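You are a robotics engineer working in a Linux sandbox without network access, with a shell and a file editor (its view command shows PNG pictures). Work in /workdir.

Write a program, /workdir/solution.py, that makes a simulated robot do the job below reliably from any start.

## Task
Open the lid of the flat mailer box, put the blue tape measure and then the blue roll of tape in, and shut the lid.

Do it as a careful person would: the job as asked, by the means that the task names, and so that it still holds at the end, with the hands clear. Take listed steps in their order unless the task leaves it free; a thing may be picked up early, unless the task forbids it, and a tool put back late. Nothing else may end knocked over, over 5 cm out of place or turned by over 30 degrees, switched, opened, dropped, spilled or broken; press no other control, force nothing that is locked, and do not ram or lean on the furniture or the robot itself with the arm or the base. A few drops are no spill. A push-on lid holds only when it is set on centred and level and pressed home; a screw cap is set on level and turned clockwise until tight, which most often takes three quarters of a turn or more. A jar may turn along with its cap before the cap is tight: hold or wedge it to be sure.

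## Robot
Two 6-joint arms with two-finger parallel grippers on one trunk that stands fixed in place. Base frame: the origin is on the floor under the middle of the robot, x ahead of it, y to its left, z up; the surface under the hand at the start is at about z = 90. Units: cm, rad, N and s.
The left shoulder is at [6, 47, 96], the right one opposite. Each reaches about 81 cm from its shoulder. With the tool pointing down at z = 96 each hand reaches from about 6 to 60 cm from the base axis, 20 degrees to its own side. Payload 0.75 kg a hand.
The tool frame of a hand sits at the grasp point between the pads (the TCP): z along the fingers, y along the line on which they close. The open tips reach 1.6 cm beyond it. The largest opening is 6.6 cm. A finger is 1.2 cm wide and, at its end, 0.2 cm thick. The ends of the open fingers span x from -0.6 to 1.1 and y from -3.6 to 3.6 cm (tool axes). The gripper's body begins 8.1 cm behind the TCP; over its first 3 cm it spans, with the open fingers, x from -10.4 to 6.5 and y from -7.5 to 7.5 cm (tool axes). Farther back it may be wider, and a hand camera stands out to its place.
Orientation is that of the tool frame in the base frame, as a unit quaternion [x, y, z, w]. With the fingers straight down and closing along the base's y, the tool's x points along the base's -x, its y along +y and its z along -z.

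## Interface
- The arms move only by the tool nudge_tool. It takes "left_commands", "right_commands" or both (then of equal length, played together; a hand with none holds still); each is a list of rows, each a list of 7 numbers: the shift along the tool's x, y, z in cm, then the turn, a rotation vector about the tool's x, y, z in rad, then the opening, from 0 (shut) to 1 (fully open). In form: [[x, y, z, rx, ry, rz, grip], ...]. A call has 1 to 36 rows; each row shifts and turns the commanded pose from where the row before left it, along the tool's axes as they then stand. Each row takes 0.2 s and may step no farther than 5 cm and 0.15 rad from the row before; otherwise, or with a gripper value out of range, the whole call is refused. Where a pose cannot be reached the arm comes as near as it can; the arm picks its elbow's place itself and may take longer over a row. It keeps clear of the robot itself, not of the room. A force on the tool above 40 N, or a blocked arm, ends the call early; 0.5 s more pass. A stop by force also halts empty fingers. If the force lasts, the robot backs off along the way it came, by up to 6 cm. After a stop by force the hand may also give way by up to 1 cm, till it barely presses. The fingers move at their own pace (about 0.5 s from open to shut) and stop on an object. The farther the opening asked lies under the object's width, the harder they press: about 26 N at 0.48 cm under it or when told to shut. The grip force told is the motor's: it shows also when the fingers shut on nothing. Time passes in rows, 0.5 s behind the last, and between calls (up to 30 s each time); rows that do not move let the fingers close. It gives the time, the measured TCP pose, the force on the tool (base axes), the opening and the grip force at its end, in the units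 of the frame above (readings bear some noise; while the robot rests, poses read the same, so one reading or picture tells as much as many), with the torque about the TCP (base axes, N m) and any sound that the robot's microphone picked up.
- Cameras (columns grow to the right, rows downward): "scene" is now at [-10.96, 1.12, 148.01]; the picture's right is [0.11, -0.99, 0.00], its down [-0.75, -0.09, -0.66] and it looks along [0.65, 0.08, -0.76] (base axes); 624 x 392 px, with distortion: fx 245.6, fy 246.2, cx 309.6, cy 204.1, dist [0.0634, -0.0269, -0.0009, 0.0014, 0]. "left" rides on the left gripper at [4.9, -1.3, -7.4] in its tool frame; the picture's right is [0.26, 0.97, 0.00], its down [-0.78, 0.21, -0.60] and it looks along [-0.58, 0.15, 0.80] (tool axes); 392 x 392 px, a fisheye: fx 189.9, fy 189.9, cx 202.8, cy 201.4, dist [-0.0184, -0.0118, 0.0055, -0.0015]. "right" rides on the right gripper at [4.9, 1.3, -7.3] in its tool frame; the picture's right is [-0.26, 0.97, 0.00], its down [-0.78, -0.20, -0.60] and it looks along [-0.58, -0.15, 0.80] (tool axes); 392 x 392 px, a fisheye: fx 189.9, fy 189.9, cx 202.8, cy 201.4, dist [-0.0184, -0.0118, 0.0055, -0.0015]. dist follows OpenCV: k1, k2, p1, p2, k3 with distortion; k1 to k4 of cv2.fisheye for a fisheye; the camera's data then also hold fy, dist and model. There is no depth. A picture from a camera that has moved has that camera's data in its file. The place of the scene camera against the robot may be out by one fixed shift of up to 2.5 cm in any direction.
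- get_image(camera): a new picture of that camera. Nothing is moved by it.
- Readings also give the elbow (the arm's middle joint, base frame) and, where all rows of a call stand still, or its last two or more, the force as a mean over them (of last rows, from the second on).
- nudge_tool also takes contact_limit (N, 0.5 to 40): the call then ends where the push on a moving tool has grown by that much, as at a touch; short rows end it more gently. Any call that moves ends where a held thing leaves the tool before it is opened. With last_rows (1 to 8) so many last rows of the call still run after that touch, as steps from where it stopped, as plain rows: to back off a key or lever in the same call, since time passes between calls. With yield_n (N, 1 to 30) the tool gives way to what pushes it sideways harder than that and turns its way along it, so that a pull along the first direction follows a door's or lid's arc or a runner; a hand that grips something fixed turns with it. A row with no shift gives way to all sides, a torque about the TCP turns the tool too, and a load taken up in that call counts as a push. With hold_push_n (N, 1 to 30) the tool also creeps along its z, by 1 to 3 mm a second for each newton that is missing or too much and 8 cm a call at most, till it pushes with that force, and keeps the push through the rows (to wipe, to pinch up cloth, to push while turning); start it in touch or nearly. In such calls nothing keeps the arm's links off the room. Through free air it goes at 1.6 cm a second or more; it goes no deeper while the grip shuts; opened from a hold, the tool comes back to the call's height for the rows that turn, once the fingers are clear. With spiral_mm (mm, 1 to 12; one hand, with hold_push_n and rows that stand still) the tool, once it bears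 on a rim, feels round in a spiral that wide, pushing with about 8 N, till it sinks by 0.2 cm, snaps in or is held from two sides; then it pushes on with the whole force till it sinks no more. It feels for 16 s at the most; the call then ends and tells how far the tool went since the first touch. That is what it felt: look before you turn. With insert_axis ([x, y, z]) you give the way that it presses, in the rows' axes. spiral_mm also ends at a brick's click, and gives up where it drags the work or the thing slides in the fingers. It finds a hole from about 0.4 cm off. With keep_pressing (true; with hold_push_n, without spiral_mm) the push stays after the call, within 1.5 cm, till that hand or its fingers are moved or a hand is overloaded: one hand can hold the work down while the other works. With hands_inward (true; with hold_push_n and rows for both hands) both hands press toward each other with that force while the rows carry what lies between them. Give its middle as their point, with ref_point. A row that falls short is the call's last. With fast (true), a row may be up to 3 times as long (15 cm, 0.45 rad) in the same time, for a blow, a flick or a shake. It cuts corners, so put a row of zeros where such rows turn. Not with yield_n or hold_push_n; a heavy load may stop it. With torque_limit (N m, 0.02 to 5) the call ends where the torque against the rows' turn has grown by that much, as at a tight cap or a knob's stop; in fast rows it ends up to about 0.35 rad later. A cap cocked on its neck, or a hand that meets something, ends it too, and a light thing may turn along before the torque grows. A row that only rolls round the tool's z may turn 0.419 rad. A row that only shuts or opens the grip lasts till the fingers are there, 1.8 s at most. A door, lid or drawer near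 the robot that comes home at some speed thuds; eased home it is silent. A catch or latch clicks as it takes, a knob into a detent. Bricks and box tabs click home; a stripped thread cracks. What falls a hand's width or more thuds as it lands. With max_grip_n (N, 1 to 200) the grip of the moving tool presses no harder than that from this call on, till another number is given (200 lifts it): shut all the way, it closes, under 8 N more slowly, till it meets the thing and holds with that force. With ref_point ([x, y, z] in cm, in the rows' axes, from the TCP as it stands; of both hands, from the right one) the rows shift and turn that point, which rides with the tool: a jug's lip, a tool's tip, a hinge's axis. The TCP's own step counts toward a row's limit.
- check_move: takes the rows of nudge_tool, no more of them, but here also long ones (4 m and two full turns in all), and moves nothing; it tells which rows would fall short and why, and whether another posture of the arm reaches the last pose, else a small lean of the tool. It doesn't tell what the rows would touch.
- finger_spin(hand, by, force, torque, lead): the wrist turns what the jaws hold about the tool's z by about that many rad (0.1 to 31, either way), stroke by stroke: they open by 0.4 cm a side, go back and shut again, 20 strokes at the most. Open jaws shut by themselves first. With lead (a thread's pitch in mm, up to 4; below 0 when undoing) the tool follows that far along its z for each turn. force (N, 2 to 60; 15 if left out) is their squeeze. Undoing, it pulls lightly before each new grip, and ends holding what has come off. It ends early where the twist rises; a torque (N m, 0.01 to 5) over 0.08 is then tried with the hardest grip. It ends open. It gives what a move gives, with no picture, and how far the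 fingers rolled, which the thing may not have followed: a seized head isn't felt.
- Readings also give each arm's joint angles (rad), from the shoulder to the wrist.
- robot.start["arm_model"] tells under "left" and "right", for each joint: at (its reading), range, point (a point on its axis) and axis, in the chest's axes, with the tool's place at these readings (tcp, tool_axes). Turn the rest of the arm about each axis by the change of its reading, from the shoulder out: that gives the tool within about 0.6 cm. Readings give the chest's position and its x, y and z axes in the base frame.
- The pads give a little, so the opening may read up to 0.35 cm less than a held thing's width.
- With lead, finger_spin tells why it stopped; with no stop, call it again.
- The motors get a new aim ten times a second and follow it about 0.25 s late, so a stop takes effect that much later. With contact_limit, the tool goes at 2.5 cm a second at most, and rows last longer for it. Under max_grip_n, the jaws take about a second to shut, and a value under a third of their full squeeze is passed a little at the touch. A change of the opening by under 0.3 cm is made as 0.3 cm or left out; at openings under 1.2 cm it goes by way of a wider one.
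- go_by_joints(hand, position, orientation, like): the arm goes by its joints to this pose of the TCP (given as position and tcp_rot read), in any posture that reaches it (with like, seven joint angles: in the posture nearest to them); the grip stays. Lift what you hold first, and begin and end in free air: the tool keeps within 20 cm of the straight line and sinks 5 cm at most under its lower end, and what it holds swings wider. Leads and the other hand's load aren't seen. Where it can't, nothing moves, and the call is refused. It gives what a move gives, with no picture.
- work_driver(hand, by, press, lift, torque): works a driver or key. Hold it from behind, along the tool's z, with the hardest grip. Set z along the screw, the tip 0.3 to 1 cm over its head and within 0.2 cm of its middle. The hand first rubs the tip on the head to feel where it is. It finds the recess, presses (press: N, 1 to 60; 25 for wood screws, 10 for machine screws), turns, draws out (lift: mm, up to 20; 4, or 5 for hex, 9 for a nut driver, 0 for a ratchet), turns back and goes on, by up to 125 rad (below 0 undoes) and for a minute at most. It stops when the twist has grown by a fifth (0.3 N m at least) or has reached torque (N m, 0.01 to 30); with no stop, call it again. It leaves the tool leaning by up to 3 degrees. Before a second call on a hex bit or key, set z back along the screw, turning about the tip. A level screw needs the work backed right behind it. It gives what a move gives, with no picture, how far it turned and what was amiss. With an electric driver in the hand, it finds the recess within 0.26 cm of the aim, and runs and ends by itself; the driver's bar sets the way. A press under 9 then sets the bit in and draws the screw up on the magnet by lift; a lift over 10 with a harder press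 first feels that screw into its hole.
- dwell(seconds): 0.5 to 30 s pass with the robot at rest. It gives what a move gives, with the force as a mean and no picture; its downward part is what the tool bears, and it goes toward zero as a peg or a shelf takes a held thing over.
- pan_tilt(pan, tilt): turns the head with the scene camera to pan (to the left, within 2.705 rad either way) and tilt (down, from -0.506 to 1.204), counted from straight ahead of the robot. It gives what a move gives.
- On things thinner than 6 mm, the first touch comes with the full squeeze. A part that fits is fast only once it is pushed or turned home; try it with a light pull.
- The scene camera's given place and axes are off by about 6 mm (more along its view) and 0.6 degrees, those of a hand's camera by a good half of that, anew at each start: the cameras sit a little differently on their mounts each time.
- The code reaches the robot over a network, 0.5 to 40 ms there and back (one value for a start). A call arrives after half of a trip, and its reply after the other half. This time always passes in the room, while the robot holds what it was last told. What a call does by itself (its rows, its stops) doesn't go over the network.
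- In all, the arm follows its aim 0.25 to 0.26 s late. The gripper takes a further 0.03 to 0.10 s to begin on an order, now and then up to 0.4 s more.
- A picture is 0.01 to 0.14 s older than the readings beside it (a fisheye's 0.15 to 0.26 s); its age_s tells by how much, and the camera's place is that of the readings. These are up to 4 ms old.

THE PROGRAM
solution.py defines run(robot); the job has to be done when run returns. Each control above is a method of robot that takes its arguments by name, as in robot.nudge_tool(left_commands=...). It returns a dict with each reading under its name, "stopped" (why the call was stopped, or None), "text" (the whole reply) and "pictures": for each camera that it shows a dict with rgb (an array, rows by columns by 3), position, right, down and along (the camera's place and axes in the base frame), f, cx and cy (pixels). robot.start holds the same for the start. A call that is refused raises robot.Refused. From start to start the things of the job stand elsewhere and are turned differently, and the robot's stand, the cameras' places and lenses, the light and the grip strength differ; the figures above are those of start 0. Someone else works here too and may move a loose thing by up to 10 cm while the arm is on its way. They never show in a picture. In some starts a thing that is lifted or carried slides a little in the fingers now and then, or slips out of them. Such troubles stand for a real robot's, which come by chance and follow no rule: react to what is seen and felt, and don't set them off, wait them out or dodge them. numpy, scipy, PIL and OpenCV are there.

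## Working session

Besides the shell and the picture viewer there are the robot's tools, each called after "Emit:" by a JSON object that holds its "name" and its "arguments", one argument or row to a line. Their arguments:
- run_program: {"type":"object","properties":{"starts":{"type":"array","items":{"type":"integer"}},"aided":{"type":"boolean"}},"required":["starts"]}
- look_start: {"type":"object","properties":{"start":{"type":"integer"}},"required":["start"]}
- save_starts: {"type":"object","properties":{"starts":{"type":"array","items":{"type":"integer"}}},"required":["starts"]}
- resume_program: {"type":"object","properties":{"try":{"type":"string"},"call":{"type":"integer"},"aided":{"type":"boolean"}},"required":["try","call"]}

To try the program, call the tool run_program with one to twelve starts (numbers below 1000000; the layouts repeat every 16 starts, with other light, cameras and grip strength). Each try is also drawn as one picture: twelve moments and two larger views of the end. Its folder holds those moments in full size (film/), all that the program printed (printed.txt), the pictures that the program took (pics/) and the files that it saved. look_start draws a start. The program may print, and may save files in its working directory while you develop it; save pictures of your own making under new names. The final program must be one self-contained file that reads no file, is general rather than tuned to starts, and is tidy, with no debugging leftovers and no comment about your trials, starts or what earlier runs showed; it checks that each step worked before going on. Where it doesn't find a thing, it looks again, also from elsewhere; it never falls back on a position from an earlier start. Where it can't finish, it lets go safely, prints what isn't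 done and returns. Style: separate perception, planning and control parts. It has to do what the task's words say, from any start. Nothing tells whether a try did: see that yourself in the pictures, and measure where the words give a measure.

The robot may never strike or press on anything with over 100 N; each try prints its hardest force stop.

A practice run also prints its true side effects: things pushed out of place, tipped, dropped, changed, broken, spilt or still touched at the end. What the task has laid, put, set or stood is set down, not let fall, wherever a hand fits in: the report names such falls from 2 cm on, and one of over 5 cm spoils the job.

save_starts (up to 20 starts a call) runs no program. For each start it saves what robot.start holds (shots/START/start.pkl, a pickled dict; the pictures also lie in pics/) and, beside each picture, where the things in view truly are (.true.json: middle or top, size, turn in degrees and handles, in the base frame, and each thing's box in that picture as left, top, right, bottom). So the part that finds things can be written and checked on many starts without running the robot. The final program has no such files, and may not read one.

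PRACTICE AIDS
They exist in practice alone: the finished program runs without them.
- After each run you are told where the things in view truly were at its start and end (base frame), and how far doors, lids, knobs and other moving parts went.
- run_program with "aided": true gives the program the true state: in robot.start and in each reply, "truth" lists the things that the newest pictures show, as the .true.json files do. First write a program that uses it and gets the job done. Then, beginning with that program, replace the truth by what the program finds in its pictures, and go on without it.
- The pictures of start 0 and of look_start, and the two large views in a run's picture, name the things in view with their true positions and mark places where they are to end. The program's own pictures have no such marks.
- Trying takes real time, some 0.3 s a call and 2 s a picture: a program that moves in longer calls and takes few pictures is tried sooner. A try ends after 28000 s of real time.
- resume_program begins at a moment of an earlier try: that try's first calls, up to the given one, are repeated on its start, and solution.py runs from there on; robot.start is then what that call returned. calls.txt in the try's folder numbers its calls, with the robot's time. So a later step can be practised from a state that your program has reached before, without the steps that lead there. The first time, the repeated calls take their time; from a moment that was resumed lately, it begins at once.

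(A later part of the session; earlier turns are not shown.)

View /workdir/runs/052_start324/film.png

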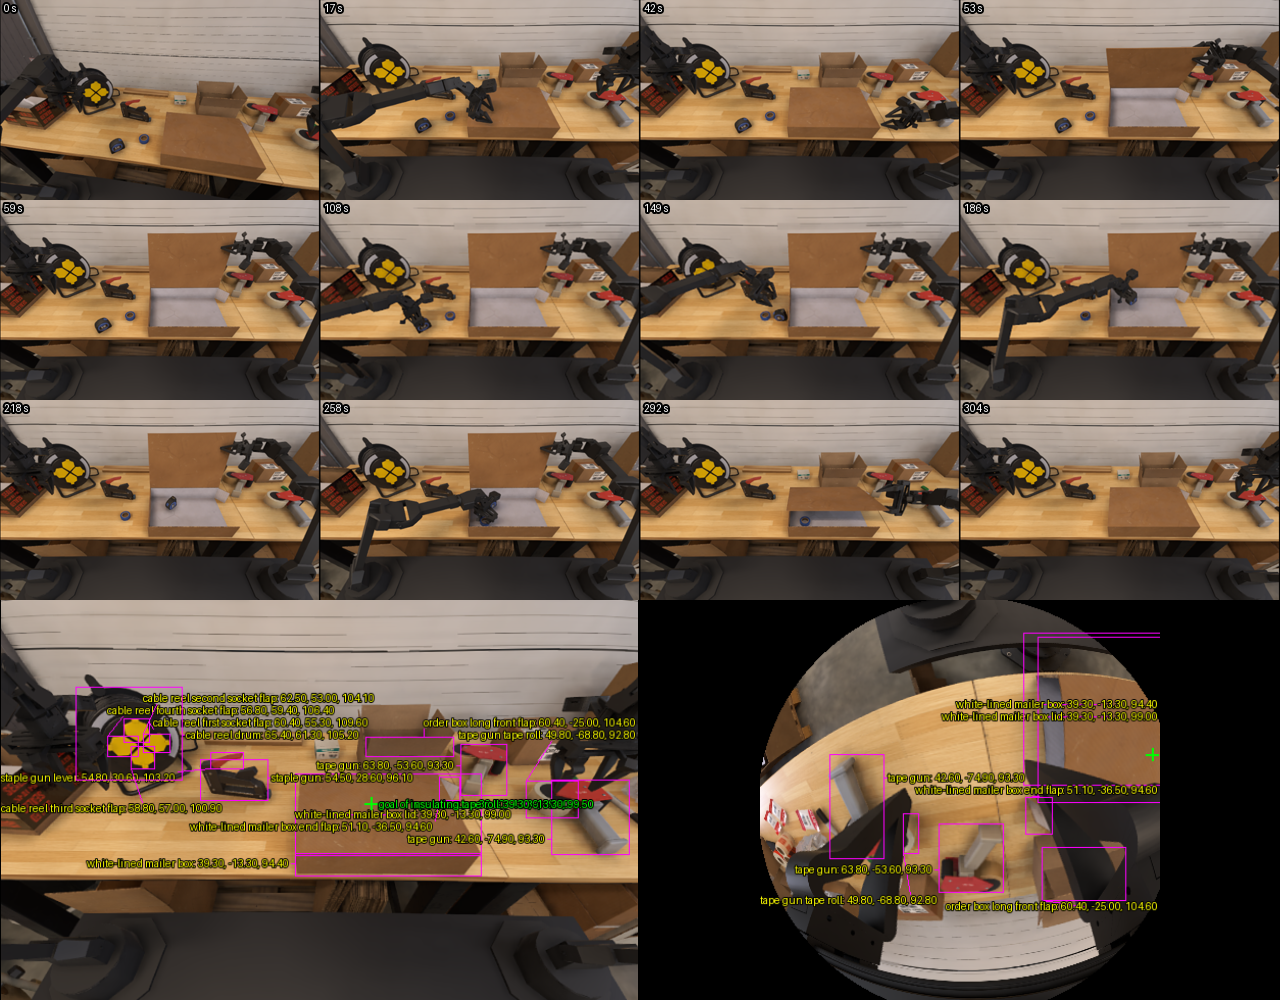

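Emit:
{"name": "run_program", "arguments": {
  "starts": [328,329,330,331,332,333,334,335]
}}

```text
start 328: the program ran to its end; ended at 219 s after 100 calls; force stops 0; side effects: none; picture: runs/053_start328/film.png
truly, at the start (base frame, cm): white-lined mailer box lid middle [44.0, -18.3, 99.0], turned to -0.0 degrees (shut 0.0, open 150.0); tape measure middle [39.1, 36.6, 93.3], turned -33.0 degrees; white-lined mailer box middle [44.0, -18.3, 94.4], turned -90.0 degrees; insulating tape roll middle [32.6, 18.1, 90.9], turned 61.0 degrees; white-lined mailer box end flap middle [55.6, -41.5, 94.6], turned to 43.0 degrees (shut 0.0, open 120.0); cable reel fourth socket flap middle [61.8, 54.4, 106.4], turned to 0.0 degrees (shut 0.0, open 95.0); cable reel first socket flap middle [65.4, 50.3, 109.6], turned to 0.0 degrees (shut 0.0, open 95.0); cable reel third socket flap middle [63.8, 52.0, 100.9], turned to -0.0 degrees (shut 0.0, open 95.0); staple gun lever middle [59.8, 25.6, 103.2], turned to -0.0 degrees (shut 0.0, open 22.0); cable reel second socket flap middle [67.5, 48.0, 104.1], turned to -0.0 degrees (shut 0.0, open 95.0); order box long front flap middle [65.4, -30.0, 104.6], turned to 108.0 degrees (shut 0.0, open 190.0); staple gun middle [59.5, 23.6, 96.1], turned -99.0 degrees; cable reel drum middle [70.4, 56.3, 105.2], turned to 0.0 degrees (shut 0.0, open 360.0); tape gun middle [47.6, -79.9, 93.3], turned -86.0 degrees; tape gun tape roll middle [54.8, -73.8, 92.8], turned to 0.1 degrees (shut 0.0, open 360.0)
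truly, at the end (base frame, cm): white-lined mailer box lid middle [43.9, -18.3, 99.0], turned to -0.0 degrees (shut 0.0, open 150.0); tape measure middle [35.5, -10.3, 93.7], turned -103.0 degrees; white-lined mailer box middle [43.9, -18.3, 94.4], turned -90.0 degrees; insulating tape roll middle [45.4, -9.3, 91.3], turned -9.0 degrees; white-lined mailer box end flap middle [55.4, -41.6, 94.6], turned to 43.0 degrees (shut 0.0, open 120.0); cable reel fourth socket flap middle [61.8, 54.4, 106.4], turned to 0.0 degrees (shut 0.0, open 95.0); cable reel first socket flap middle [65.4, 50.3, 109.6], turned to 0.0 degrees (shut 0.0, open 95.0); cable reel third socket flap middle [63.8, 52.0, 100.9], turned to -0.0 degrees (shut 0.0, open 95.0); staple gun lever middle [59.8, 25.6, 103.2], turned to -0.0 degrees (shut 0.0, open 22.0); cable reel second socket flap middle [67.5, 48.0, 104.1], turned to -0.0 degrees (shut 0.0, open 95.0); order box long front flap middle [65.4, -30.0, 104.6], turned to 108.0 degrees (shut 0.0, open 190.0); staple gun middle [59.5, 23.6, 96.1], turned -99.0 degrees; cable reel drum middle [70.4, 56.3, 105.2], turned to 0.0 degrees (shut 0.0, open 360.0); tape gun middle [47.6, -79.9, 93.3], turned -86.0 degrees; tape gun tape roll middle [54.8, -73.8, 92.8], turned to 0.1 degrees (shut 0.0, open 360.0); tape gun middle [68.8, -58.6, 93.3], turned -112.0 degrees
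truly, parts that move: white-lined mailer box lid turns from 0 (shut) to 150 (open) degrees: -0 at the start, -0 to 101.8 on the way, -0 at the end; white-lined mailer box end flap turns from 0 (shut) to 120 (open) degrees: 43 at the start, 43 to 43 on the way, 43 at the end; cable reel fourth socket flap turns from 0 (shut) to 95 (open) degrees: 0 at the start, 0 to 0 on the way, 0 at the end; cable reel first socket flap turns from 0 (shut) to 95 (open) degrees: 0 at the start, 0 to 0 on the way, 0 at the end; cable reel third socket flap turns from 0 (shut) to 95 (open) degrees: -0 at the start, -0 to -0 on the way, -0 at the end; staple gun lever turns from 0 (shut) to 22 (open) degrees: -0 at the start, -0 to -0 on the way, -0 at the end; cable reel second socket flap turns from 0 (shut) to 95 (open) degrees: -0 at the start, -0 to -0 on the way, -0 at the end; order box long front flap turns from 0 (shut) to 190 (open) degrees: 108 at the start, 108 to 108 on the way, 108 at the end
Done: both things are in the box, and its lid is shut.

start 329: the program ran to its end; ended at 263 s after 112 calls; force stops 0; side effects: none; picture: runs/053_start329/film.png
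truly, at the start (base frame, cm): white-lined mailer box lid middle [42.3, -16.0, 99.0], turned to -0.0 degrees (shut 0.0, open 150.0); tape measure middle [31.4, 27.3, 93.3], turned 10.0 degrees; white-lined mailer box middle [42.3, -16.0, 94.4], turned 85.0 degrees; insulating tape roll middle [30.2, 19.9, 90.9], turned 92.0 degrees; cable reel fourth socket flap middle [56.8, 59.4, 106.4], turned to 0.0 degrees (shut 0.0, open 95.0); cable reel first socket flap middle [60.4, 55.3, 109.6], turned to 0.0 degrees (shut 0.0, open 95.0); staple gun lever middle [54.8, 30.6, 103.2], turned to -0.0 degrees (shut 0.0, open 22.0); cable reel third socket flap middle [58.8, 57.0, 100.9], turned to -0.0 degrees (shut 0.0, open 95.0); cable reel second socket flap middle [62.5, 53.0, 104.1], turned to -0.0 degrees (shut 0.0, open 95.0); staple gun middle [54.5, 28.6, 96.1], turned -99.0 degrees; tape gun middle [42.6, -74.9, 93.3], turned -86.0 degrees; tape gun tape roll middle [49.8, -68.8, 92.8], turned to 0.1 degrees (shut 0.0, open 360.0); order box long front flap middle [60.4, -25.0, 104.6], turned to 108.0 degrees (shut 0.0, open 190.0); cable reel drum middle [65.4, 61.3, 105.2], turned to 0.0 degrees (shut 0.0, open 360.0); tape gun middle [63.8, -53.6, 93.3], turned -112.0 degrees; order box short right flap middle [70.0, -37.7, 104.2], turned to 102.0 degrees (shut 0.0, open 190.0)
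truly, at the end (base frame, cm): white-lined mailer box lid middle [43.2, -16.2, 99.0], turned to -0.0 degrees (shut 0.0, open 150.0); tape measure middle [42.2, -9.5, 93.7], turned -65.0 degrees; white-lined mailer box middle [43.2, -16.2, 94.4], turned 83.0 degrees; insulating tape roll middle [41.7, -1.7, 91.3], turned 75.0 degrees; cable reel fourth socket flap middle [56.8, 59.4, 106.4], turned to 0.0 degrees (shut 0.0, open 95.0); marker cap middle [42.8, -91.0, 91.0], turned -84.0 degrees; cable reel first socket flap middle [60.4, 55.3, 109.6], turned to 0.0 degrees (shut 0.0, open 95.0); staple gun lever middle [54.8, 30.6, 103.2], turned to -0.0 degrees (shut 0.0, open 22.0); tape gun middle [42.6, -74.9, 93.3], turned -86.0 degrees; cable reel third socket flap middle [58.8, 57.0, 100.9], turned to -0.0 degrees (shut 0.0, open 95.0); tape gun pressure roller middle [47.0, -80.3, 93.6], turned to -0.0 degrees (shut 0.0, open 360.0); cable reel second socket flap middle [62.5, 53.0, 104.1], turned to -0.0 degrees (shut 0.0, open 95.0); staple gun middle [54.5, 28.6, 96.1], turned -99.0 degrees; marker pen middle [48.2, -90.4, 90.8], turned -84.0 degrees; cable reel drum middle [65.4, 61.3, 105.2], turned to 0.0 degrees (shut 0.0, open 360.0); sachet middle [36.4, -116.4, 90.8]
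truly, parts that move: white-lined mailer box lid turns from 0 (shut) to 150 (open) degrees: -0 at the start, -0 to 150 on the way, -0 at the end; cable reel fourth socket flap turns from 0 (shut) to 95 (open) degrees: 0 at the start, 0 to 0 on the way, 0 at the end; cable reel first socket flap turns from 0 (shut) to 95 (open) degrees: 0 at the start, 0 to 0 on the way, 0 at the end; staple gun lever turns from 0 (shut) to 22 (open) degrees: -0 at the start, -0 to -0 on the way, -0 at the end; cable reel third socket flap turns from 0 (shut) to 95 (open) degrees: -0 at the start, -0 to -0 on the way, -0 at the end; cable reel second socket flap turns from 0 (shut) to 95 (open) degrees: -0 at the start, -0 to -0 on the way, -0 at the end; tape gun tape roll turns from 0 (shut) to 360 (open) degrees: 0.1 at the start, 0.1 to 0.1 on the way, 0.1 at the end; order box long front flap turns from 0 (shut) to 190 (open) degrees: 108 at the start, 108 to 108 on the way, 108 at the end
Done: both things are in the box, and its lid is shut.

start 330: the program ran to its end; ended at 266 s after 116 calls; force stops 0; side effects: none; picture: runs/053_start330/film.png
truly, at the start (base frame, cm): white-lined mailer box lid middle [44.7, -11.2, 99.0], turned to -0.0 degrees (shut 0.0, open 150.0); tape measure middle [51.2, 35.1, 93.3], turned -137.0 degrees; white-lined mailer box middle [44.7, -11.2, 94.4], turned 89.0 degrees; insulating tape roll middle [48.0, 22.2, 90.9], turned 73.0 degrees; staple gun lever middle [59.8, 35.6, 103.2], turned to -0.0 degrees (shut 0.0, open 22.0); tape gun middle [47.6, -69.9, 93.3], turned -86.0 degrees; cable reel fourth socket flap middle [61.8, 64.4, 106.4], turned to 0.0 degrees (shut 0.0, open 95.0); tape gun tape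 roll middle [54.8, -63.8, 92.8], turned to 0.1 degrees (shut 0.0, open 360.0); staple gun middle [59.5, 33.6, 96.1], turned -99.0 degrees; cable reel first socket flap middle [65.4, 60.3, 109.6], turned to 0.0 degrees (shut 0.0, open 95.0); cable reel third socket flap middle [63.8, 62.0, 100.9], turned to -0.0 degrees (shut 0.0, open 95.0); cable reel second socket flap middle [67.5, 58.0, 104.1], turned to -0.0 degrees (shut 0.0, open 95.0); white-lined mailer box end flap middle [33.7, 12.4, 94.6], turned to 43.0 degrees (shut 0.0, open 120.0); tape gun pressure roller middle [52.0, -75.3, 93.6], turned to -0.0 degrees (shut 0.0, open 360.0); tape gun middle [68.8, -48.6, 93.3], turned -112.0 degrees; staple gun magazine slider middle [57.9, 23.4, 91.6], slid to 0.0 (shut 0.0, open 9.0)
truly, at the end (base frame, cm): white-lined mailer box lid middle [44.5, -11.2, 99.0], turned to -0.0 degrees (shut 0.0, open 150.0); tape measure middle [51.1, -2.1, 93.7], turned 145.0 degrees; white-lined mailer box middle [44.5, -11.2, 94.4], turned 89.0 degrees; insulating tape roll middle [41.8, 0.0, 91.3], turned 68.0 degrees; staple gun lever middle [59.8, 35.6, 103.2], turned to -0.0 degrees (shut 0.0, open 22.0); marker cap middle [47.8, -86.0, 91.0], turned -84.0 degrees; sachet middle [47.8, -94.5, 90.8]; tape gun middle [47.6, -69.9, 93.3], turned -86.0 degrees; cable reel fourth socket flap middle [61.8, 64.4, 106.4], turned to 0.0 degrees (shut 0.0, open 95.0); staple gun middle [59.5, 33.6, 96.1], turned -99.0 degrees; cable reel first socket flap middle [65.4, 60.3, 109.6], turned to 0.0 degrees (shut 0.0, open 95.0); sachet middle [41.4, -111.4, 90.8]; tape gun pressure roller middle [52.0, -75.3, 93.6], turned to -0.0 degrees (shut 0.0, open 360.0); cable reel third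 socket flap middle [63.8, 62.0, 100.9], turned to -0.0 degrees (shut 0.0, open 95.0); marker pen middle [53.2, -85.4, 90.8], turned -84.0 degrees; cable reel second socket flap middle [67.5, 58.0, 104.1], turned to -0.0 degrees (shut 0.0, open 95.0)
truly, parts that move: white-lined mailer box lid turns from 0 (shut) to 150 (open) degrees: -0 at the start, -0 to 150 on the way, -0 at the end; staple gun lever turns from 0 (shut) to 22 (open) degrees: -0 at the start, -0 to -0 on the way, -0 at the end; cable reel fourth socket flap turns from 0 (shut) to 95 (open) degrees: 0 at the start, 0 to 0 on the way, 0 at the end; tape gun tape roll turns from 0 (shut) to 360 (open) degrees: 0.1 at the start, 0.1 to 0.1 on the way, 0.1 at the end; cable reel first socket flap turns from 0 (shut) to 95 (open) degrees: 0 at the start, 0 to 0 on the way, 0 at the end; cable reel third socket flap turns from 0 (shut) to 95 (open) degrees: -0 at the start, -0 to -0 on the way, -0 at the end; cable reel second socket flap turns from 0 (shut) to 95 (open) degrees: -0 at the start, -0 to -0 on the way, -0 at the end; white-lined mailer box end flap turns from 0 (shut) to 120 (open) degrees: 43 at the start, 43 to 43 on the way, 43 at the end
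Done: both things are in the box, and its lid is shut.

start 331: the program ran to its end; ended at 202 s after 92 calls; force stops 0; side effects: none; picture: runs/053_start331/film.png
truly, at the start (base frame, cm): white-lined mailer box lid middle [36.9, -6.3, 99.0], turned to -0.0 degrees (shut 0.0, open 150.0); tape measure middle [42.6, 26.8, 93.3], turned -88.0 degrees; white-lined mailer box middle [36.9, -6.3, 94.4], turned -90.0 degrees; insulating tape roll middle [32.9, 21.4, 90.9], turned -74.0 degrees; staple gun lever middle [54.8, 40.6, 103.2], turned to -0.0 degrees (shut 0.0, open 22.0); tape gun middle [42.6, -64.9, 93.3], turned -86.0 degrees; tape gun tape roll middle [49.8, -58.8, 92.8], turned to 0.1 degrees (shut 0.0, open 360.0); staple gun middle [54.5, 38.6, 96.1], turned -99.0 degrees; white-lined mailer box end flap middle [48.5, -29.6, 94.6], turned to 43.0 degrees (shut 0.0, open 120.0); cable reel first socket flap middle [60.4, 65.3, 109.6], turned to 0.0 degrees (shut 0.0, open 95.0); cable reel fourth socket flap middle [56.8, 69.4, 106.4], turned to 0.0 degrees (shut 0.0, open 95.0); tape gun pressure roller middle [47.0, -70.3, 93.6], turned to -0.0 degrees (shut 0.0, open 360.0); cable reel second socket flap middle [62.5, 63.0, 104.1], turned to -0.0 degrees (shut 0.0, open 95.0); cable reel third socket flap middle [58.8, 67.0, 100.9], turned to -0.0 degrees (shut 0.0, open 95.0); staple gun magazine slider middle [52.9, 28.4, 91.6], slid to 0.0 (shut 0.0, open 9.0); tape gun middle [63.8, -43.6, 93.3], turned -112.0 degrees
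truly, at the end (base frame, cm): white-lined mailer box lid middle [37.0, -6.3, 99.0], turned to -0.0 degrees (shut 0.0, open 150.0); tape measure middle [31.6, 4.5, 93.7], turned -83.0 degrees; white-lined mailer box middle [37.0, -6.3, 94.4], turned -90.0 degrees; insulating tape roll middle [44.8, 2.2, 91.3], turned -53.0 degrees; staple gun lever middle [54.8, 40.6, 103.2], turned to -0.0 degrees (shut 0.0, open 22.0); tape gun middle [42.6, -64.9, 93.3], turned -86.0 degrees; staple gun middle [54.5, 38.6, 96.1], turned -99.0 degrees; tape gun tape roll middle [49.8, -58.8, 92.8], turned to 0.1 degrees (shut 0.0, open 360.0); white-lined mailer box end flap middle [48.7, -29.5, 94.6], turned to 43.0 degrees (shut 0.0, open 120.0); cable reel first socket flap middle [60.4, 65.3, 109.6], turned to 0.0 degrees (shut 0.0, open 95.0); cable reel fourth socket flap middle [56.8, 69.4, 106.4], turned to 0.0 degrees (shut 0.0, open 95.0); tape gun pressure roller middle [47.0, -70.3, 93.6], turned to -0.0 degrees (shut 0.0, open 360.0); staple gun magazine slider middle [52.9, 28.4, 91.6], slid to 0.0 (shut 0.0, open 9.0); cable reel second socket flap middle [62.5, 63.0, 104.1], turned to -0.0 degrees (shut 0.0, open 95.0); cable reel third socket flap middle [58.8, 67.0, 100.9], turned to -0.0 degrees (shut 0.0, open 95.0); tape gun middle [63.8, -43.6, 93.3], turned -112.0 degrees
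truly, parts that move: white-lined mailer box lid turns from 0 (shut) to 150 (open) degrees: -0 at the start, -0 to 103 on the way, -0 at the end; staple gun lever turns from 0 (shut) to 22 (open) degrees: -0 at the start, -0 to -0 on the way, -0 at the end; tape gun tape roll turns from 0 (shut) to 360 (open) degrees: 0.1 at the start, 0.1 to 0.1 on the way, 0.1 at the end; white-lined mailer box end flap turns from 0 (shut) to 120 (open) degrees: 43 at the start, 43 to 43 on the way, 43 at the end; cable reel first socket flap turns from 0 (shut) to 95 (open) degrees: 0 at the start, 0 to 0 on the way, 0 at the end; cable reel fourth socket flap turns from 0 (shut) to 95 (open) degrees: 0 at the start, 0 to 0 on the way, 0 at the end; tape gun pressure roller turns from 0 (shut) to 360 (open) degrees: -0 at the start, -0 to -0 on the way, -0 at the end; cable reel second socket flap turns from 0 (shut) to 95 (open) degrees: -0 at the start, -0 to -0 on the way, -0 at the end
Done: both things are in the box, and its lid is shut.

start 332: the program ran to its end; ended at 324 s after 141 calls; force stops 0; side effects: none; picture: runs/053_start332/film.png
truly, at the start (base frame, cm): white-lined mailer box lid middle [37.7, -12.8, 99.0], turned to -0.0 degrees (shut 0.0, open 150.0); tape measure middle [27.1, 16.0, 93.3], turned -125.0 degrees; white-lined mailer box middle [37.7, -12.8, 94.4], turned 85.0 degrees; insulating tape roll middle [42.3, 15.4, 90.9], turned 114.0 degrees; cable reel fourth socket flap middle [56.8, 59.4, 106.4], turned to 0.0 degrees (shut 0.0, open 95.0); cable reel first socket flap middle [60.4, 55.3, 109.6], turned to 0.0 degrees (shut 0.0, open 95.0); staple gun lever middle [54.8, 30.6, 103.2], turned to -0.0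 degrees (shut 0.0, open 22.0); cable reel third socket flap middle [58.8, 57.0, 100.9], turned to -0.0 degrees (shut 0.0, open 95.0); cable reel second socket flap middle [62.5, 53.0, 104.1], turned to -0.0 degrees (shut 0.0, open 95.0); staple gun middle [54.5, 28.6, 96.1], turned -99.0 degrees; tape gun middle [42.6, -74.9, 93.3], turned -86.0 degrees; tape gun tape roll middle [49.8, -68.8, 92.8], turned to 0.1 degrees (shut 0.0, open 360.0); order box long front flap middle [60.4, -25.0, 104.6], turned to 108.0 degrees (shut 0.0, open 190.0); cable reel drum middle [65.4, 61.3, 105.2], turned to 0.0 degrees (shut 0.0, open 360.0); tape gun middle [63.8, -53.6, 93.3], turned -112.0 degrees; white-lined mailer box end flap middle [28.3, 11.5, 94.6], turned to 43.0 degrees (shut 0.0, open 120.0)
truly, at the end (base frame, cm): white-lined mailer box lid middle [37.6, -12.8, 99.0], turned to -0.0 degrees (shut 0.0, open 150.0); tape measure middle [43.8, -5.5, 93.7], turned -53.0 degrees; white-lined mailer box middle [37.6, -12.8, 94.4], turned 85.0 degrees; insulating tape roll middle [34.0, -0.6, 91.3], turned -179.0 degrees; cable reel fourth socket flap middle [56.8, 59.4, 106.4], turned to 0.0 degrees (shut 0.0, open 95.0); marker cap middle [42.8, -91.0, 91.0], turned -84.0 degrees; tape gun middle [42.6, -74.9, 93.3], turned -86.0 degrees; cable reel first socket flap middle [60.4, 55.3, 109.6], turned to 0.0 degrees (shut 0.0, open 95.0); staple gun lever middle [54.8, 30.6, 103.2], turned to -0.0 degrees (shut 0.0, open 22.0); cable reel third socket flap middle [58.8, 57.0, 100.9], turned to -0.0 degrees (shut 0.0, open 95.0); tape gun pressure roller middle [47.0, -80.3, 93.6], turned to -0.0 degrees (shut 0.0, open 360.0); cable reel second socket flap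 middle [62.5, 53.0, 104.1], turned to -0.0 degrees (shut 0.0, open 95.0); marker pen middle [48.2, -90.4, 90.8], turned -84.0 degrees; staple gun middle [54.5, 28.6, 96.1], turned -99.0 degrees; sachet middle [36.4, -116.4, 90.8]; cable reel drum middle [65.4, 61.3, 105.2], turned to 0.0 degrees (shut 0.0, open 360.0)
truly, parts that move: white-lined mailer box lid turns from 0 (shut) to 150 (open) degrees: -0 at the start, -0 to 150 on the way, -0 at the end; cable reel fourth socket flap turns from 0 (shut) to 95 (open) degrees: 0 at the start, 0 to 0 on the way, 0 at the end; cable reel first socket flap turns from 0 (shut) to 95 (open) degrees: 0 at the start, 0 to 0 on the way, 0 at the end; staple gun lever turns from 0 (shut) to 22 (open) degrees: -0 at the start, -0 to -0 on the way, -0 at the end; cable reel third socket flap turns from 0 (shut) to 95 (open) degrees: -0 at the start, -0 to -0 on the way, -0 at the end; cable reel second socket flap turns from 0 (shut) to 95 (open) degrees: -0 at the start, -0 to -0 on the way, -0 at the end; tape gun tape roll turns from 0 (shut) to 360 (open) degrees: 0.1 at the start, 0.1 to 0.1 on the way, 0.1 at the end; order box long front flap turns from 0 (shut) to 190 (open) degrees: 108 at the start, 108 to 108 on the way, 108 at the end
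Trying the roll of tape again: the left hand was stopped: stopped in row 8 (left hand): the held thing left the tool; the commanded pose is now the measured one.
Done: both things are in the box, and its lid is shut.

start 333: the program ran to its end; ended at 264 s after 115 calls; force stops 0; side effects: none; picture: runs/053_start333/film.png
truly, at the start (base frame, cm): white-lined mailer box lid middle [37.5, -19.1, 99.0], turned to -0.0 degrees (shut 0.0, open 150.0); tape measure middle [34.9, 27.7, 93.3], turned -54.0 degrees; white-lined mailer box middle [37.5, -19.1, 94.4], turned 84.0 degrees; insulating tape roll middle [46.2, 11.1, 90.9], turned 102.0 degrees; cable reel fourth socket flap middle [56.8, 54.4, 106.4], turned to 0.0 degrees (shut 0.0, open 95.0); cable reel first socket flap middle [60.4, 50.3, 109.6], turned to 0.0 degrees (shut 0.0, open 95.0); cable reel third socket flap middle [58.8, 52.0, 100.9], turned to -0.0 degrees (shut 0.0, open 95.0); cable reel second socket flap middle [62.5, 48.0, 104.1], turned to -0.0 degrees (shut 0.0, open 95.0); staple gun lever middle [54.8, 25.6, 103.2], turned to -0.0 degrees (shut 0.0, open 22.0); order box long front flap middle [60.4, -30.0, 104.6], turned to 108.0 degrees (shut 0.0, open 190.0); cable reel drum middle [65.4, 56.3, 105.2], turned to 0.0 degrees (shut 0.0, open 360.0); staple gun middle [54.5, 23.6, 96.1], turned -99.0 degrees; tape gun tape roll middle [49.8, -73.8, 92.8], turned to 0.1 degrees (shut 0.0, open 360.0); tape gun middle [42.6, -79.9, 93.3], turned -86.0 degrees; tape gun middle [63.8, -58.6, 93.3], turned -112.0 degrees; order box short right flap middle [70.0, -42.7, 104.2], turned to 102.0 degrees (shut 0.0, open 190.0)
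truly, at the end (base frame, cm): white-lined mailer box lid middle [37.6, -19.0, 99.0], turned to -0.0 degrees (shut 0.0, open 150.0); tape measure middle [32.6, -13.0, 93.7], turned -80.0 degrees; white-lined mailer box middle [37.6, -19.0, 94.4], turned 84.0 degrees; insulating tape roll middle [35.9, -4.2, 91.3], turned 43.0 degrees; cable reel fourth socket flap middle [56.8, 54.4, 106.4], turned to 0.0 degrees (shut 0.0, open 95.0); tape gun middle [42.6, -79.9, 93.3], turned -86.0 degrees; cable reel first socket flap middle [60.4, 50.3, 109.6], turned to 0.0 degrees (shut 0.0, open 95.0); cable reel third socket flap middle [58.8, 52.0, 100.9], turned to -0.0 degrees (shut 0.0, open 95.0); tape gun pressure roller middle [47.0, -85.3, 93.6], turned to -0.0 degrees (shut 0.0, open 360.0); cable reel second socket flap middle [62.5, 48.0, 104.1], turned to -0.0 degrees (shut 0.0, open 95.0); staple gun lever middle [54.8, 25.6, 103.2], turned to -0.0 degrees (shut 0.0, open 22.0); sachet middle [42.8, -104.5, 90.8]; cable reel drum middle [65.4, 56.3, 105.2], turned to 0.0 degrees (shut 0.0, open 360.0); tape gun tape roll middle [49.8, -73.8, 92.8], turned to 0.1 degrees (shut 0.0, open 360.0); staple gun middle [54.5, 23.6, 96.1], turned -99.0 degrees; cable reel middle [65.8, 56.7, 105.8], turned -48.0 degrees
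truly, parts that move: white-lined mailer box lid turns from 0 (shut) to 150 (open) degrees: -0 at the start, -0 to 150 on the way, -0 at the end; cable reel fourth socket flap turns from 0 (shut) to 95 (open) degrees: 0 at the start, 0 to 0 on the way, 0 at the end; cable reel first socket flap turns from 0 (shut) to 95 (open) degrees: 0 at the start, 0 to 0 on the way, 0 at the end; cable reel third socket flap turns from 0 (shut) to 95 (open) degrees: -0 at the start, -0 to -0 on the way, -0 at the end; cable reel second socket flap turns from 0 (shut) to 95 (open) degrees: -0 at the start, -0 to -0 on the way, -0 at the end; staple gun lever turns from 0 (shut) to 22 (open) degrees: -0 at the start, -0 to -0 on the way, -0 at the end; order box long front flap turns from 0 (shut) to 190 (open) degrees: 108 at the start, 108 to 108 on the way, 108 at the end; cable reel drum turns from 0 (shut) to 360 (open) degrees: 0 at the start, 0 to 0 on the way, 0 at the end
Done: both things are in the box, and its lid is shut.

start 334: the program ran to its end; ended at 616 s after 318 calls; force stops 0; side effects: drawer insulating was dropped, not set down; insulating tape roll was let fall 5 cm into its place; picture: runs/053_start334/film.png
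truly, at the start (base frame, cm): white-lined mailer box lid middle [40.4, -26.0, 99.0], turned to -0.0 degrees (shut 0.0, open 150.0); tape measure middle [28.7, 27.4, 93.3], turned 39.0 degrees; white-lined mailer box middle [40.4, -26.0, 94.4], turned 87.0 degrees; insulating tape roll middle [38.9, 6.2, 90.9], turned -142.0 degrees; cable reel fourth socket flap middle [56.8, 49.4, 106.4], turned to 0.0 degrees (shut 0.0, open 95.0); cable reel first socket flap middle [60.4, 45.3, 109.6], turned to 0.0 degrees (shut 0.0, open 95.0); cable reel third socket flap middle [58.8, 47.0, 100.9], turned to -0.0 degrees (shut 0.0, open 95.0); order box long front flap middle [60.4, -35.0, 104.6], turned to 108.0 degrees (shut 0.0, open 190.0); cable reel second socket flap middle [62.5, 43.0, 104.1], turned to -0.0 degrees (shut 0.0, open 95.0); cable reel drum middle [65.4, 51.3, 105.2], turned to 0.0 degrees (shut 0.0, open 360.0); staple gun lever middle [54.8, 20.6, 103.2], turned to -0.0 degrees (shut 0.0, open 22.0); cable reel middle [65.8, 51.7, 105.8], turned -48.0 degrees; order box short right flap middle [70.0, -47.7, 104.2], turned to 102.0 degrees (shut 0.0, open 190.0); staple gun middle [54.5, 18.6, 96.1], turned -99.0 degrees; tape gun middle [63.8, -63.6, 93.3], turned -112.0 degrees; tape gun tape roll middle [49.8, -78.8, 92.8], turned to 0.1 degrees (shut 0.0, open 360.0)
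truly, at the end (base frame, cm): white-lined mailer box lid middle [13.1, -24.7, 106.2], turned to 150.0 degrees (shut 0.0, open 150.0); tape measure middle [35.6, -14.7, 93.7], turned -77.0 degrees; white-lined mailer box middle [40.1, -26.0, 94.4], turned 87.0 degrees; insulating tape roll middle [44.0, 0.9, 92.5], turned 179.0 degrees; cable reel fourth socket flap middle [56.8, 49.4, 106.4], turned to 0.0 degrees (shut 0.0, open 95.0); tape gun middle [42.6, -84.9, 93.3], turned -86.0 degrees; cable reel first socket flap middle [60.4, 45.3, 109.6], turned to 0.0 degrees (shut 0.0, open 95.0); cable reel third socket flap middle [58.8, 47.0, 100.9], turned to -0.0 degrees (shut 0.0, open 95.0); tape gun pressure roller middle [47.0, -90.3, 93.6], turned to -0.0 degrees (shut 0.0, open 360.0); cable reel second socket flap middle [62.5, 43.0, 104.1], turned to -0.0 degrees (shut 0.0, open 95.0); tape gun tape roll middle [49.8, -78.8, 92.8], turned to 0.1 degrees (shut 0.0, open 360.0); cable reel drum middle [65.4, 51.3, 105.2], turned to 0.0 degrees (shut 0.0, open 360.0); sachet middle [42.8, -109.5, 90.8]; staple gun lever middle [54.8, 20.6, 103.2], turned to -0.0 degrees (shut 0.0, open 22.0); cable reel middle [65.8, 51.7, 105.8], turned -48.0 degrees; staple gun middle [54.5, 18.6, 96.1], turned -99.0 degrees
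truly, parts that move: white-lined mailer box lid turns from 0 (shut) to 150 (open) degrees: -0 at the start, -0 to 150 on the way, 150 at the end; cable reel fourth socket flap turns from 0 (shut) to 95 (open) degrees: 0 at the start, 0 to 0 on the way, 0 at the end; cable reel first socket flap turns from 0 (shut) to 95 (open) degrees: 0 at the start, 0 to 0 on the way, 0 at the end; cable reel third socket flap turns from 0 (shut) to 95 (open) degrees: -0 at the start, -0 to -0 on the way, -0 at the end; order box long front flap turns from 0 (shut) to 190 (open) degrees: 108 at the start, 108 to 108 on the way, 108 at the end; cable reel second socket flap turns from 0 (shut) to 95 (open) degrees: -0 at the start, -0 to -0 on the way, -0 at the end; cable reel drum turns from 0 (shut) to 360 (open) degrees: 0 at the start, 0 to 0 on the way, 0 at the end; staple gun lever turns from 0 (shut) to 22 (open) degrees: -0 at the start, -0 to -0 on the way, -0 at the end
Trying the roll of tape again: the left hand was stopped: stopped in row 8 (left hand): the held thing left the tool; the commanded pose is now the measured one.
Trying the roll of tape again: the roll of tape is not to be seen.
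Trying the roll of tape again: the roll of tape is not to be seen.
Trying the roll of tape again: the roll of tape is not to be seen.
Trying the roll of tape again: the roll of tape is not to be seen.
Trying the roll of tape again: the roll of tape is not to be seen.
Trying the roll of tape again: the roll of tape is not to be seen.
Trying the roll of tape again: the roll of tape is not to be seen.
Trying the roll of tape again: the roll of tape is not to be seen.
Trying the roll of tape again: the roll of tape is not to be seen.
Stopped, as the roll of tape could not be put in. Not done: put the roll of tape in, shut the lid.

start 335: the program ran to its end; ended at 268 s after 112 calls; force stops 0; side effects: none; picture: runs/053_start335/film.png
truly, at the start (base frame, cm): white-lined mailer box lid middle [47.4, -15.6, 99.0], turned to -0.0 degrees (shut 0.0, open 150.0); tape measure middle [32.2, 25.4, 93.3], turned 56.0 degrees; white-lined mailer box middle [47.4, -15.6, 94.4], turned 84.0 degrees; insulating tape roll middle [50.3, 21.1, 90.9], turned 92.0 degrees; cable reel fourth socket flap middle [61.8, 54.4, 106.4], turned to 0.0 degrees (shut 0.0, open 95.0); cable reel first socket flap middle [65.4, 50.3, 109.6], turned to 0.0 degrees (shut 0.0, open 95.0); cable reel third socket flap middle [63.8, 52.0, 100.9], turned to -0.0 degrees (shut 0.0, open 95.0); staple gun lever middle [59.8, 25.6, 103.2], turned to -0.0 degrees (shut 0.0, open 22.0); cable reel second socket flap middle [67.5, 48.0, 104.1], turned to -0.0 degrees (shut 0.0, open 95.0); order box long front flap middle [65.4, -30.0, 104.6], turned to 108.0 degrees (shut 0.0, open 190.0); staple gun middle [59.5, 23.6, 96.1], turned -99.0 degrees; cable reel drum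 middle [70.4, 56.3, 105.2], turned to 0.0 degrees (shut 0.0, open 360.0); tape gun middle [47.6, -79.9, 93.3], turned -86.0 degrees; tape gun tape roll middle [54.8, -73.8, 92.8], turned to 0.1 degrees (shut 0.0, open 360.0); white-lined mailer box end flap middle [38.2, 8.7, 94.6], turned to 43.0 degrees (shut 0.0, open 120.0)
truly, at the end (base frame, cm): white-lined mailer box lid middle [49.3, -16.4, 99.0], turned to -0.0 degrees (shut 0.0, open 150.0); tape measure middle [46.5, -9.1, 93.7], turned 117.0 degrees; white-lined mailer box middle [49.3, -16.4, 94.4], turned 80.0 degrees; insulating tape roll middle [52.2, -2.6, 91.3], turned 92.0 degrees; cable reel fourth socket flap middle [61.8, 54.4, 106.4], turned to 0.0 degrees (shut 0.0, open 95.0); tape gun middle [47.6, -79.9, 93.3], turned -86.0 degrees; cable reel first socket flap middle [65.4, 50.3, 109.6], turned to 0.0 degrees (shut 0.0, open 95.0); marker cap middle [47.8, -96.0, 91.0], turned -84.0 degrees; cable reel third socket flap middle [63.8, 52.0, 100.9], turned to -0.0 degrees (shut 0.0, open 95.0); tape gun pressure roller middle [52.0, -85.3, 93.6], turned to -0.0 degrees (shut 0.0, open 360.0); staple gun lever middle [59.8, 25.6, 103.2], turned to -0.0 degrees (shut 0.0, open 22.0); cable reel second socket flap middle [67.5, 48.0, 104.1], turned to -0.0 degrees (shut 0.0, open 95.0); sachet middle [47.8, -104.5, 90.8]; marker pen middle [53.2, -95.4, 90.8], turned -84.0 degrees; staple gun middle [59.5, 23.6, 96.1], turned -99.0 degrees; cable reel drum middle [70.4, 56.3, 105.2], turned to 0.0 degrees (shut 0.0, open 360.0)
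truly, parts that move: white-lined mailer box lid turns from 0 (shut) to 150 (open) degrees: -0 at the start, -0 to 150 on the way, -0 at the end; cable reel fourth socket flap turns from 0 (shut) to 95 (open) degrees: 0 at the start, 0 to 0 on the way, 0 at the end; cable reel first socket flap turns from 0 (shut) to 95 (open) degrees: 0 at the start, 0 to 0 on the way, 0 at the end; cable reel third socket flap turns from 0 (shut) to 95 (open) degrees: -0 at the start, -0 to -0 on the way, -0 at the end; staple gun lever turns from 0 (shut) to 22 (open) degrees: -0 at the start, -0 to -0 on the way, -0 at the end; cable reel second socket flap turns from 0 (shut) to 95 (open) degrees: -0 at the start, -0 to -0 on the way, -0 at the end; order box long front flap turns from 0 (shut) to 190 (open) degrees: 108 at the start, 108 to 108 on the way, 108 at the end; cable reel drum turns from 0 (shut) to 360 (open) degrees: 0 at the start, 0 to 0 on the way, 0 at the end
Done: both things are in the box, and its lid is shut.
```

View /workdir/runs/053_start334/film.png

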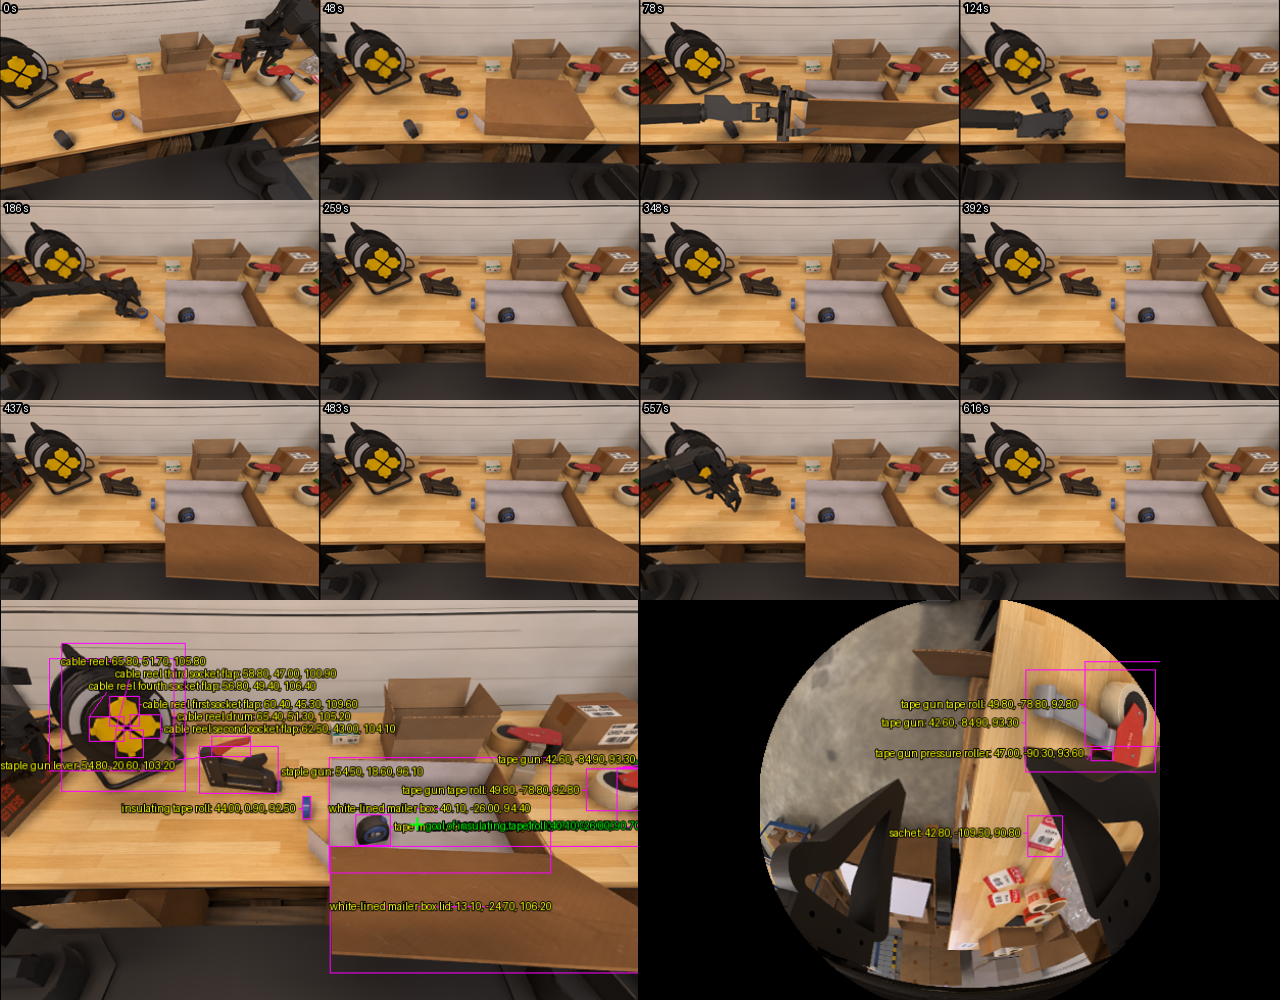

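```bash
cd /workdir; ls runs/053_start334 runs/053_start334/pics | head -120; sed -n 60,130p runs/053_start334/calls.txt | cut -c1-220
```

```text
runs/053_start334:
calls.txt
film
film.png
pics
printed.txt
solution.py

runs/053_start334/pics:
000_left.json
000_left.png
000_right.json
000_right.png
000_scene.json
000_scene.png
002_scene.json
002_scene.png
003_scene.json
003_scene.png
007_scene.json
007_scene.png
011_scene.json
011_scene.png
012_scene.json
012_scene.png
015_scene.json
015_scene.png
019_scene.json
019_scene.png
025_scene.json
025_scene.png
027_scene.json
027_scene.png
029_scene.json
029_scene.png
031_scene.json
031_scene.png
033_scene.json
033_scene.png
035_scene.json
035_scene.png
039_scene.json
039_scene.png
040_scene.json
040_scene.png
044_left.json
044_left.png
048_left.json
048_left.png
054_scene.json
054_scene.png
062_scene.json
062_scene.png
066_left.json
066_left.png
070_scene.json
070_scene.png
071_scene.json
071_scene.png
076_left.json
076_left.png
080_left.json
080_left.png
088_scene.json
088_scene.png
096_scene.json
096_scene.png
097_scene.json
097_scene.png
100_left.json
100_left.png
104_left.json
104_left.png
107_left.json
107_left.png
110_left.json
110_left.png
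114_left.json
114_left.png
117_left.json
117_left.png
120_left.json
120_left.png
124_left.json
124_left.png
128_scene.json
128_scene.png
129_scene.json
129_scene.png
132_left.json
132_left.png
135_left.json
135_left.png
139_left.json
139_left.png
142_left.json
142_left.png
145_left.json
145_left.png
149_left.json
149_left.png
152_left.json
152_left.png
156_scene.json
156_scene.png
157_scene.json
157_scene.png
160_left.json
160_left.png
163_left.json
163_left.png
166_left.json
166_left.png
170_left.json
170_left.png
173_left.json
173_left.png
176_left.json
176_left.png
179_left.json
60 167.1 s get_image
61 176.3 s nudge_tool
62 177.4 s nudge_tool
63 178.5 s dwell
64 178.5 s get_image
65 180.7 s nudge_tool
66 181.4 s nudge_tool
67 182.4 s dwell
68 182.5 s get_image
69 184.1 s nudge_tool
70 185.8 s nudge_tool
71 186.5 s nudge_tool
72 187.7 s nudge_tool
73 188.4 s nudge_tool
74 189.6 s nudge_tool
75 189.6 s get_image
76 192.0 s nudge_tool
77 196.8 s nudge_tool
78 197.9 s nudge_tool
79 199.3 s nudge_tool
80 207.7 s nudge_tool
81 210.1 s nudge_tool
82 210.1 s get_image
83 211.1 s get_image
84 219.4 s nudge_tool
85 220.5 s dwell
86 220.5 s get_image
87 222.9 s nudge_tool
88 223.9 s dwell
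89 223.9 s get_image
90 226.2 s nudge_tool
91 227.2 s dwell
92 227.3 s get_image
93 230.2 s nudge_tool
94 231.2 s dwell
95 231.2 s get_image
96 235.1 s nudge_tool
97 236.1 s dwell
98 236.1 s get_image
99 239.3 s nudge_tool
100 240.4 s dwell
101 240.4 s get_image
102 245.5 s nudge_tool
103 246.6 s dwell
104 246.6 s get_image
105 250.0 s nudge_tool
106 251.1 s dwell
107 251.1 s get_image
108 252.2 s nudge_tool
109 252.9 s nudge_tool
110 259.2 s nudge_tool
111 259.2 s get_image
112 260.1 s get_image
113 266.1 s nudge_tool
114 267.1 s dwell
115 267.1 s get_image
116 270.8 s nudge_tool
117 271.9 s dwell
118 271.9 s get_image
119 275.0 s nudge_tool
120 276.0 s dwell
121 276.1 s get_image
122 280.5 s nudge_tool
123 281.5 s dwell
124 281.6 s get_image
125 284.3 s nudge_tool
126 285.3 s dwell
127 285.3 s get_image
128 290.6 s nudge_tool
129 291.6 s dwell
130 291.7 s get_image
```

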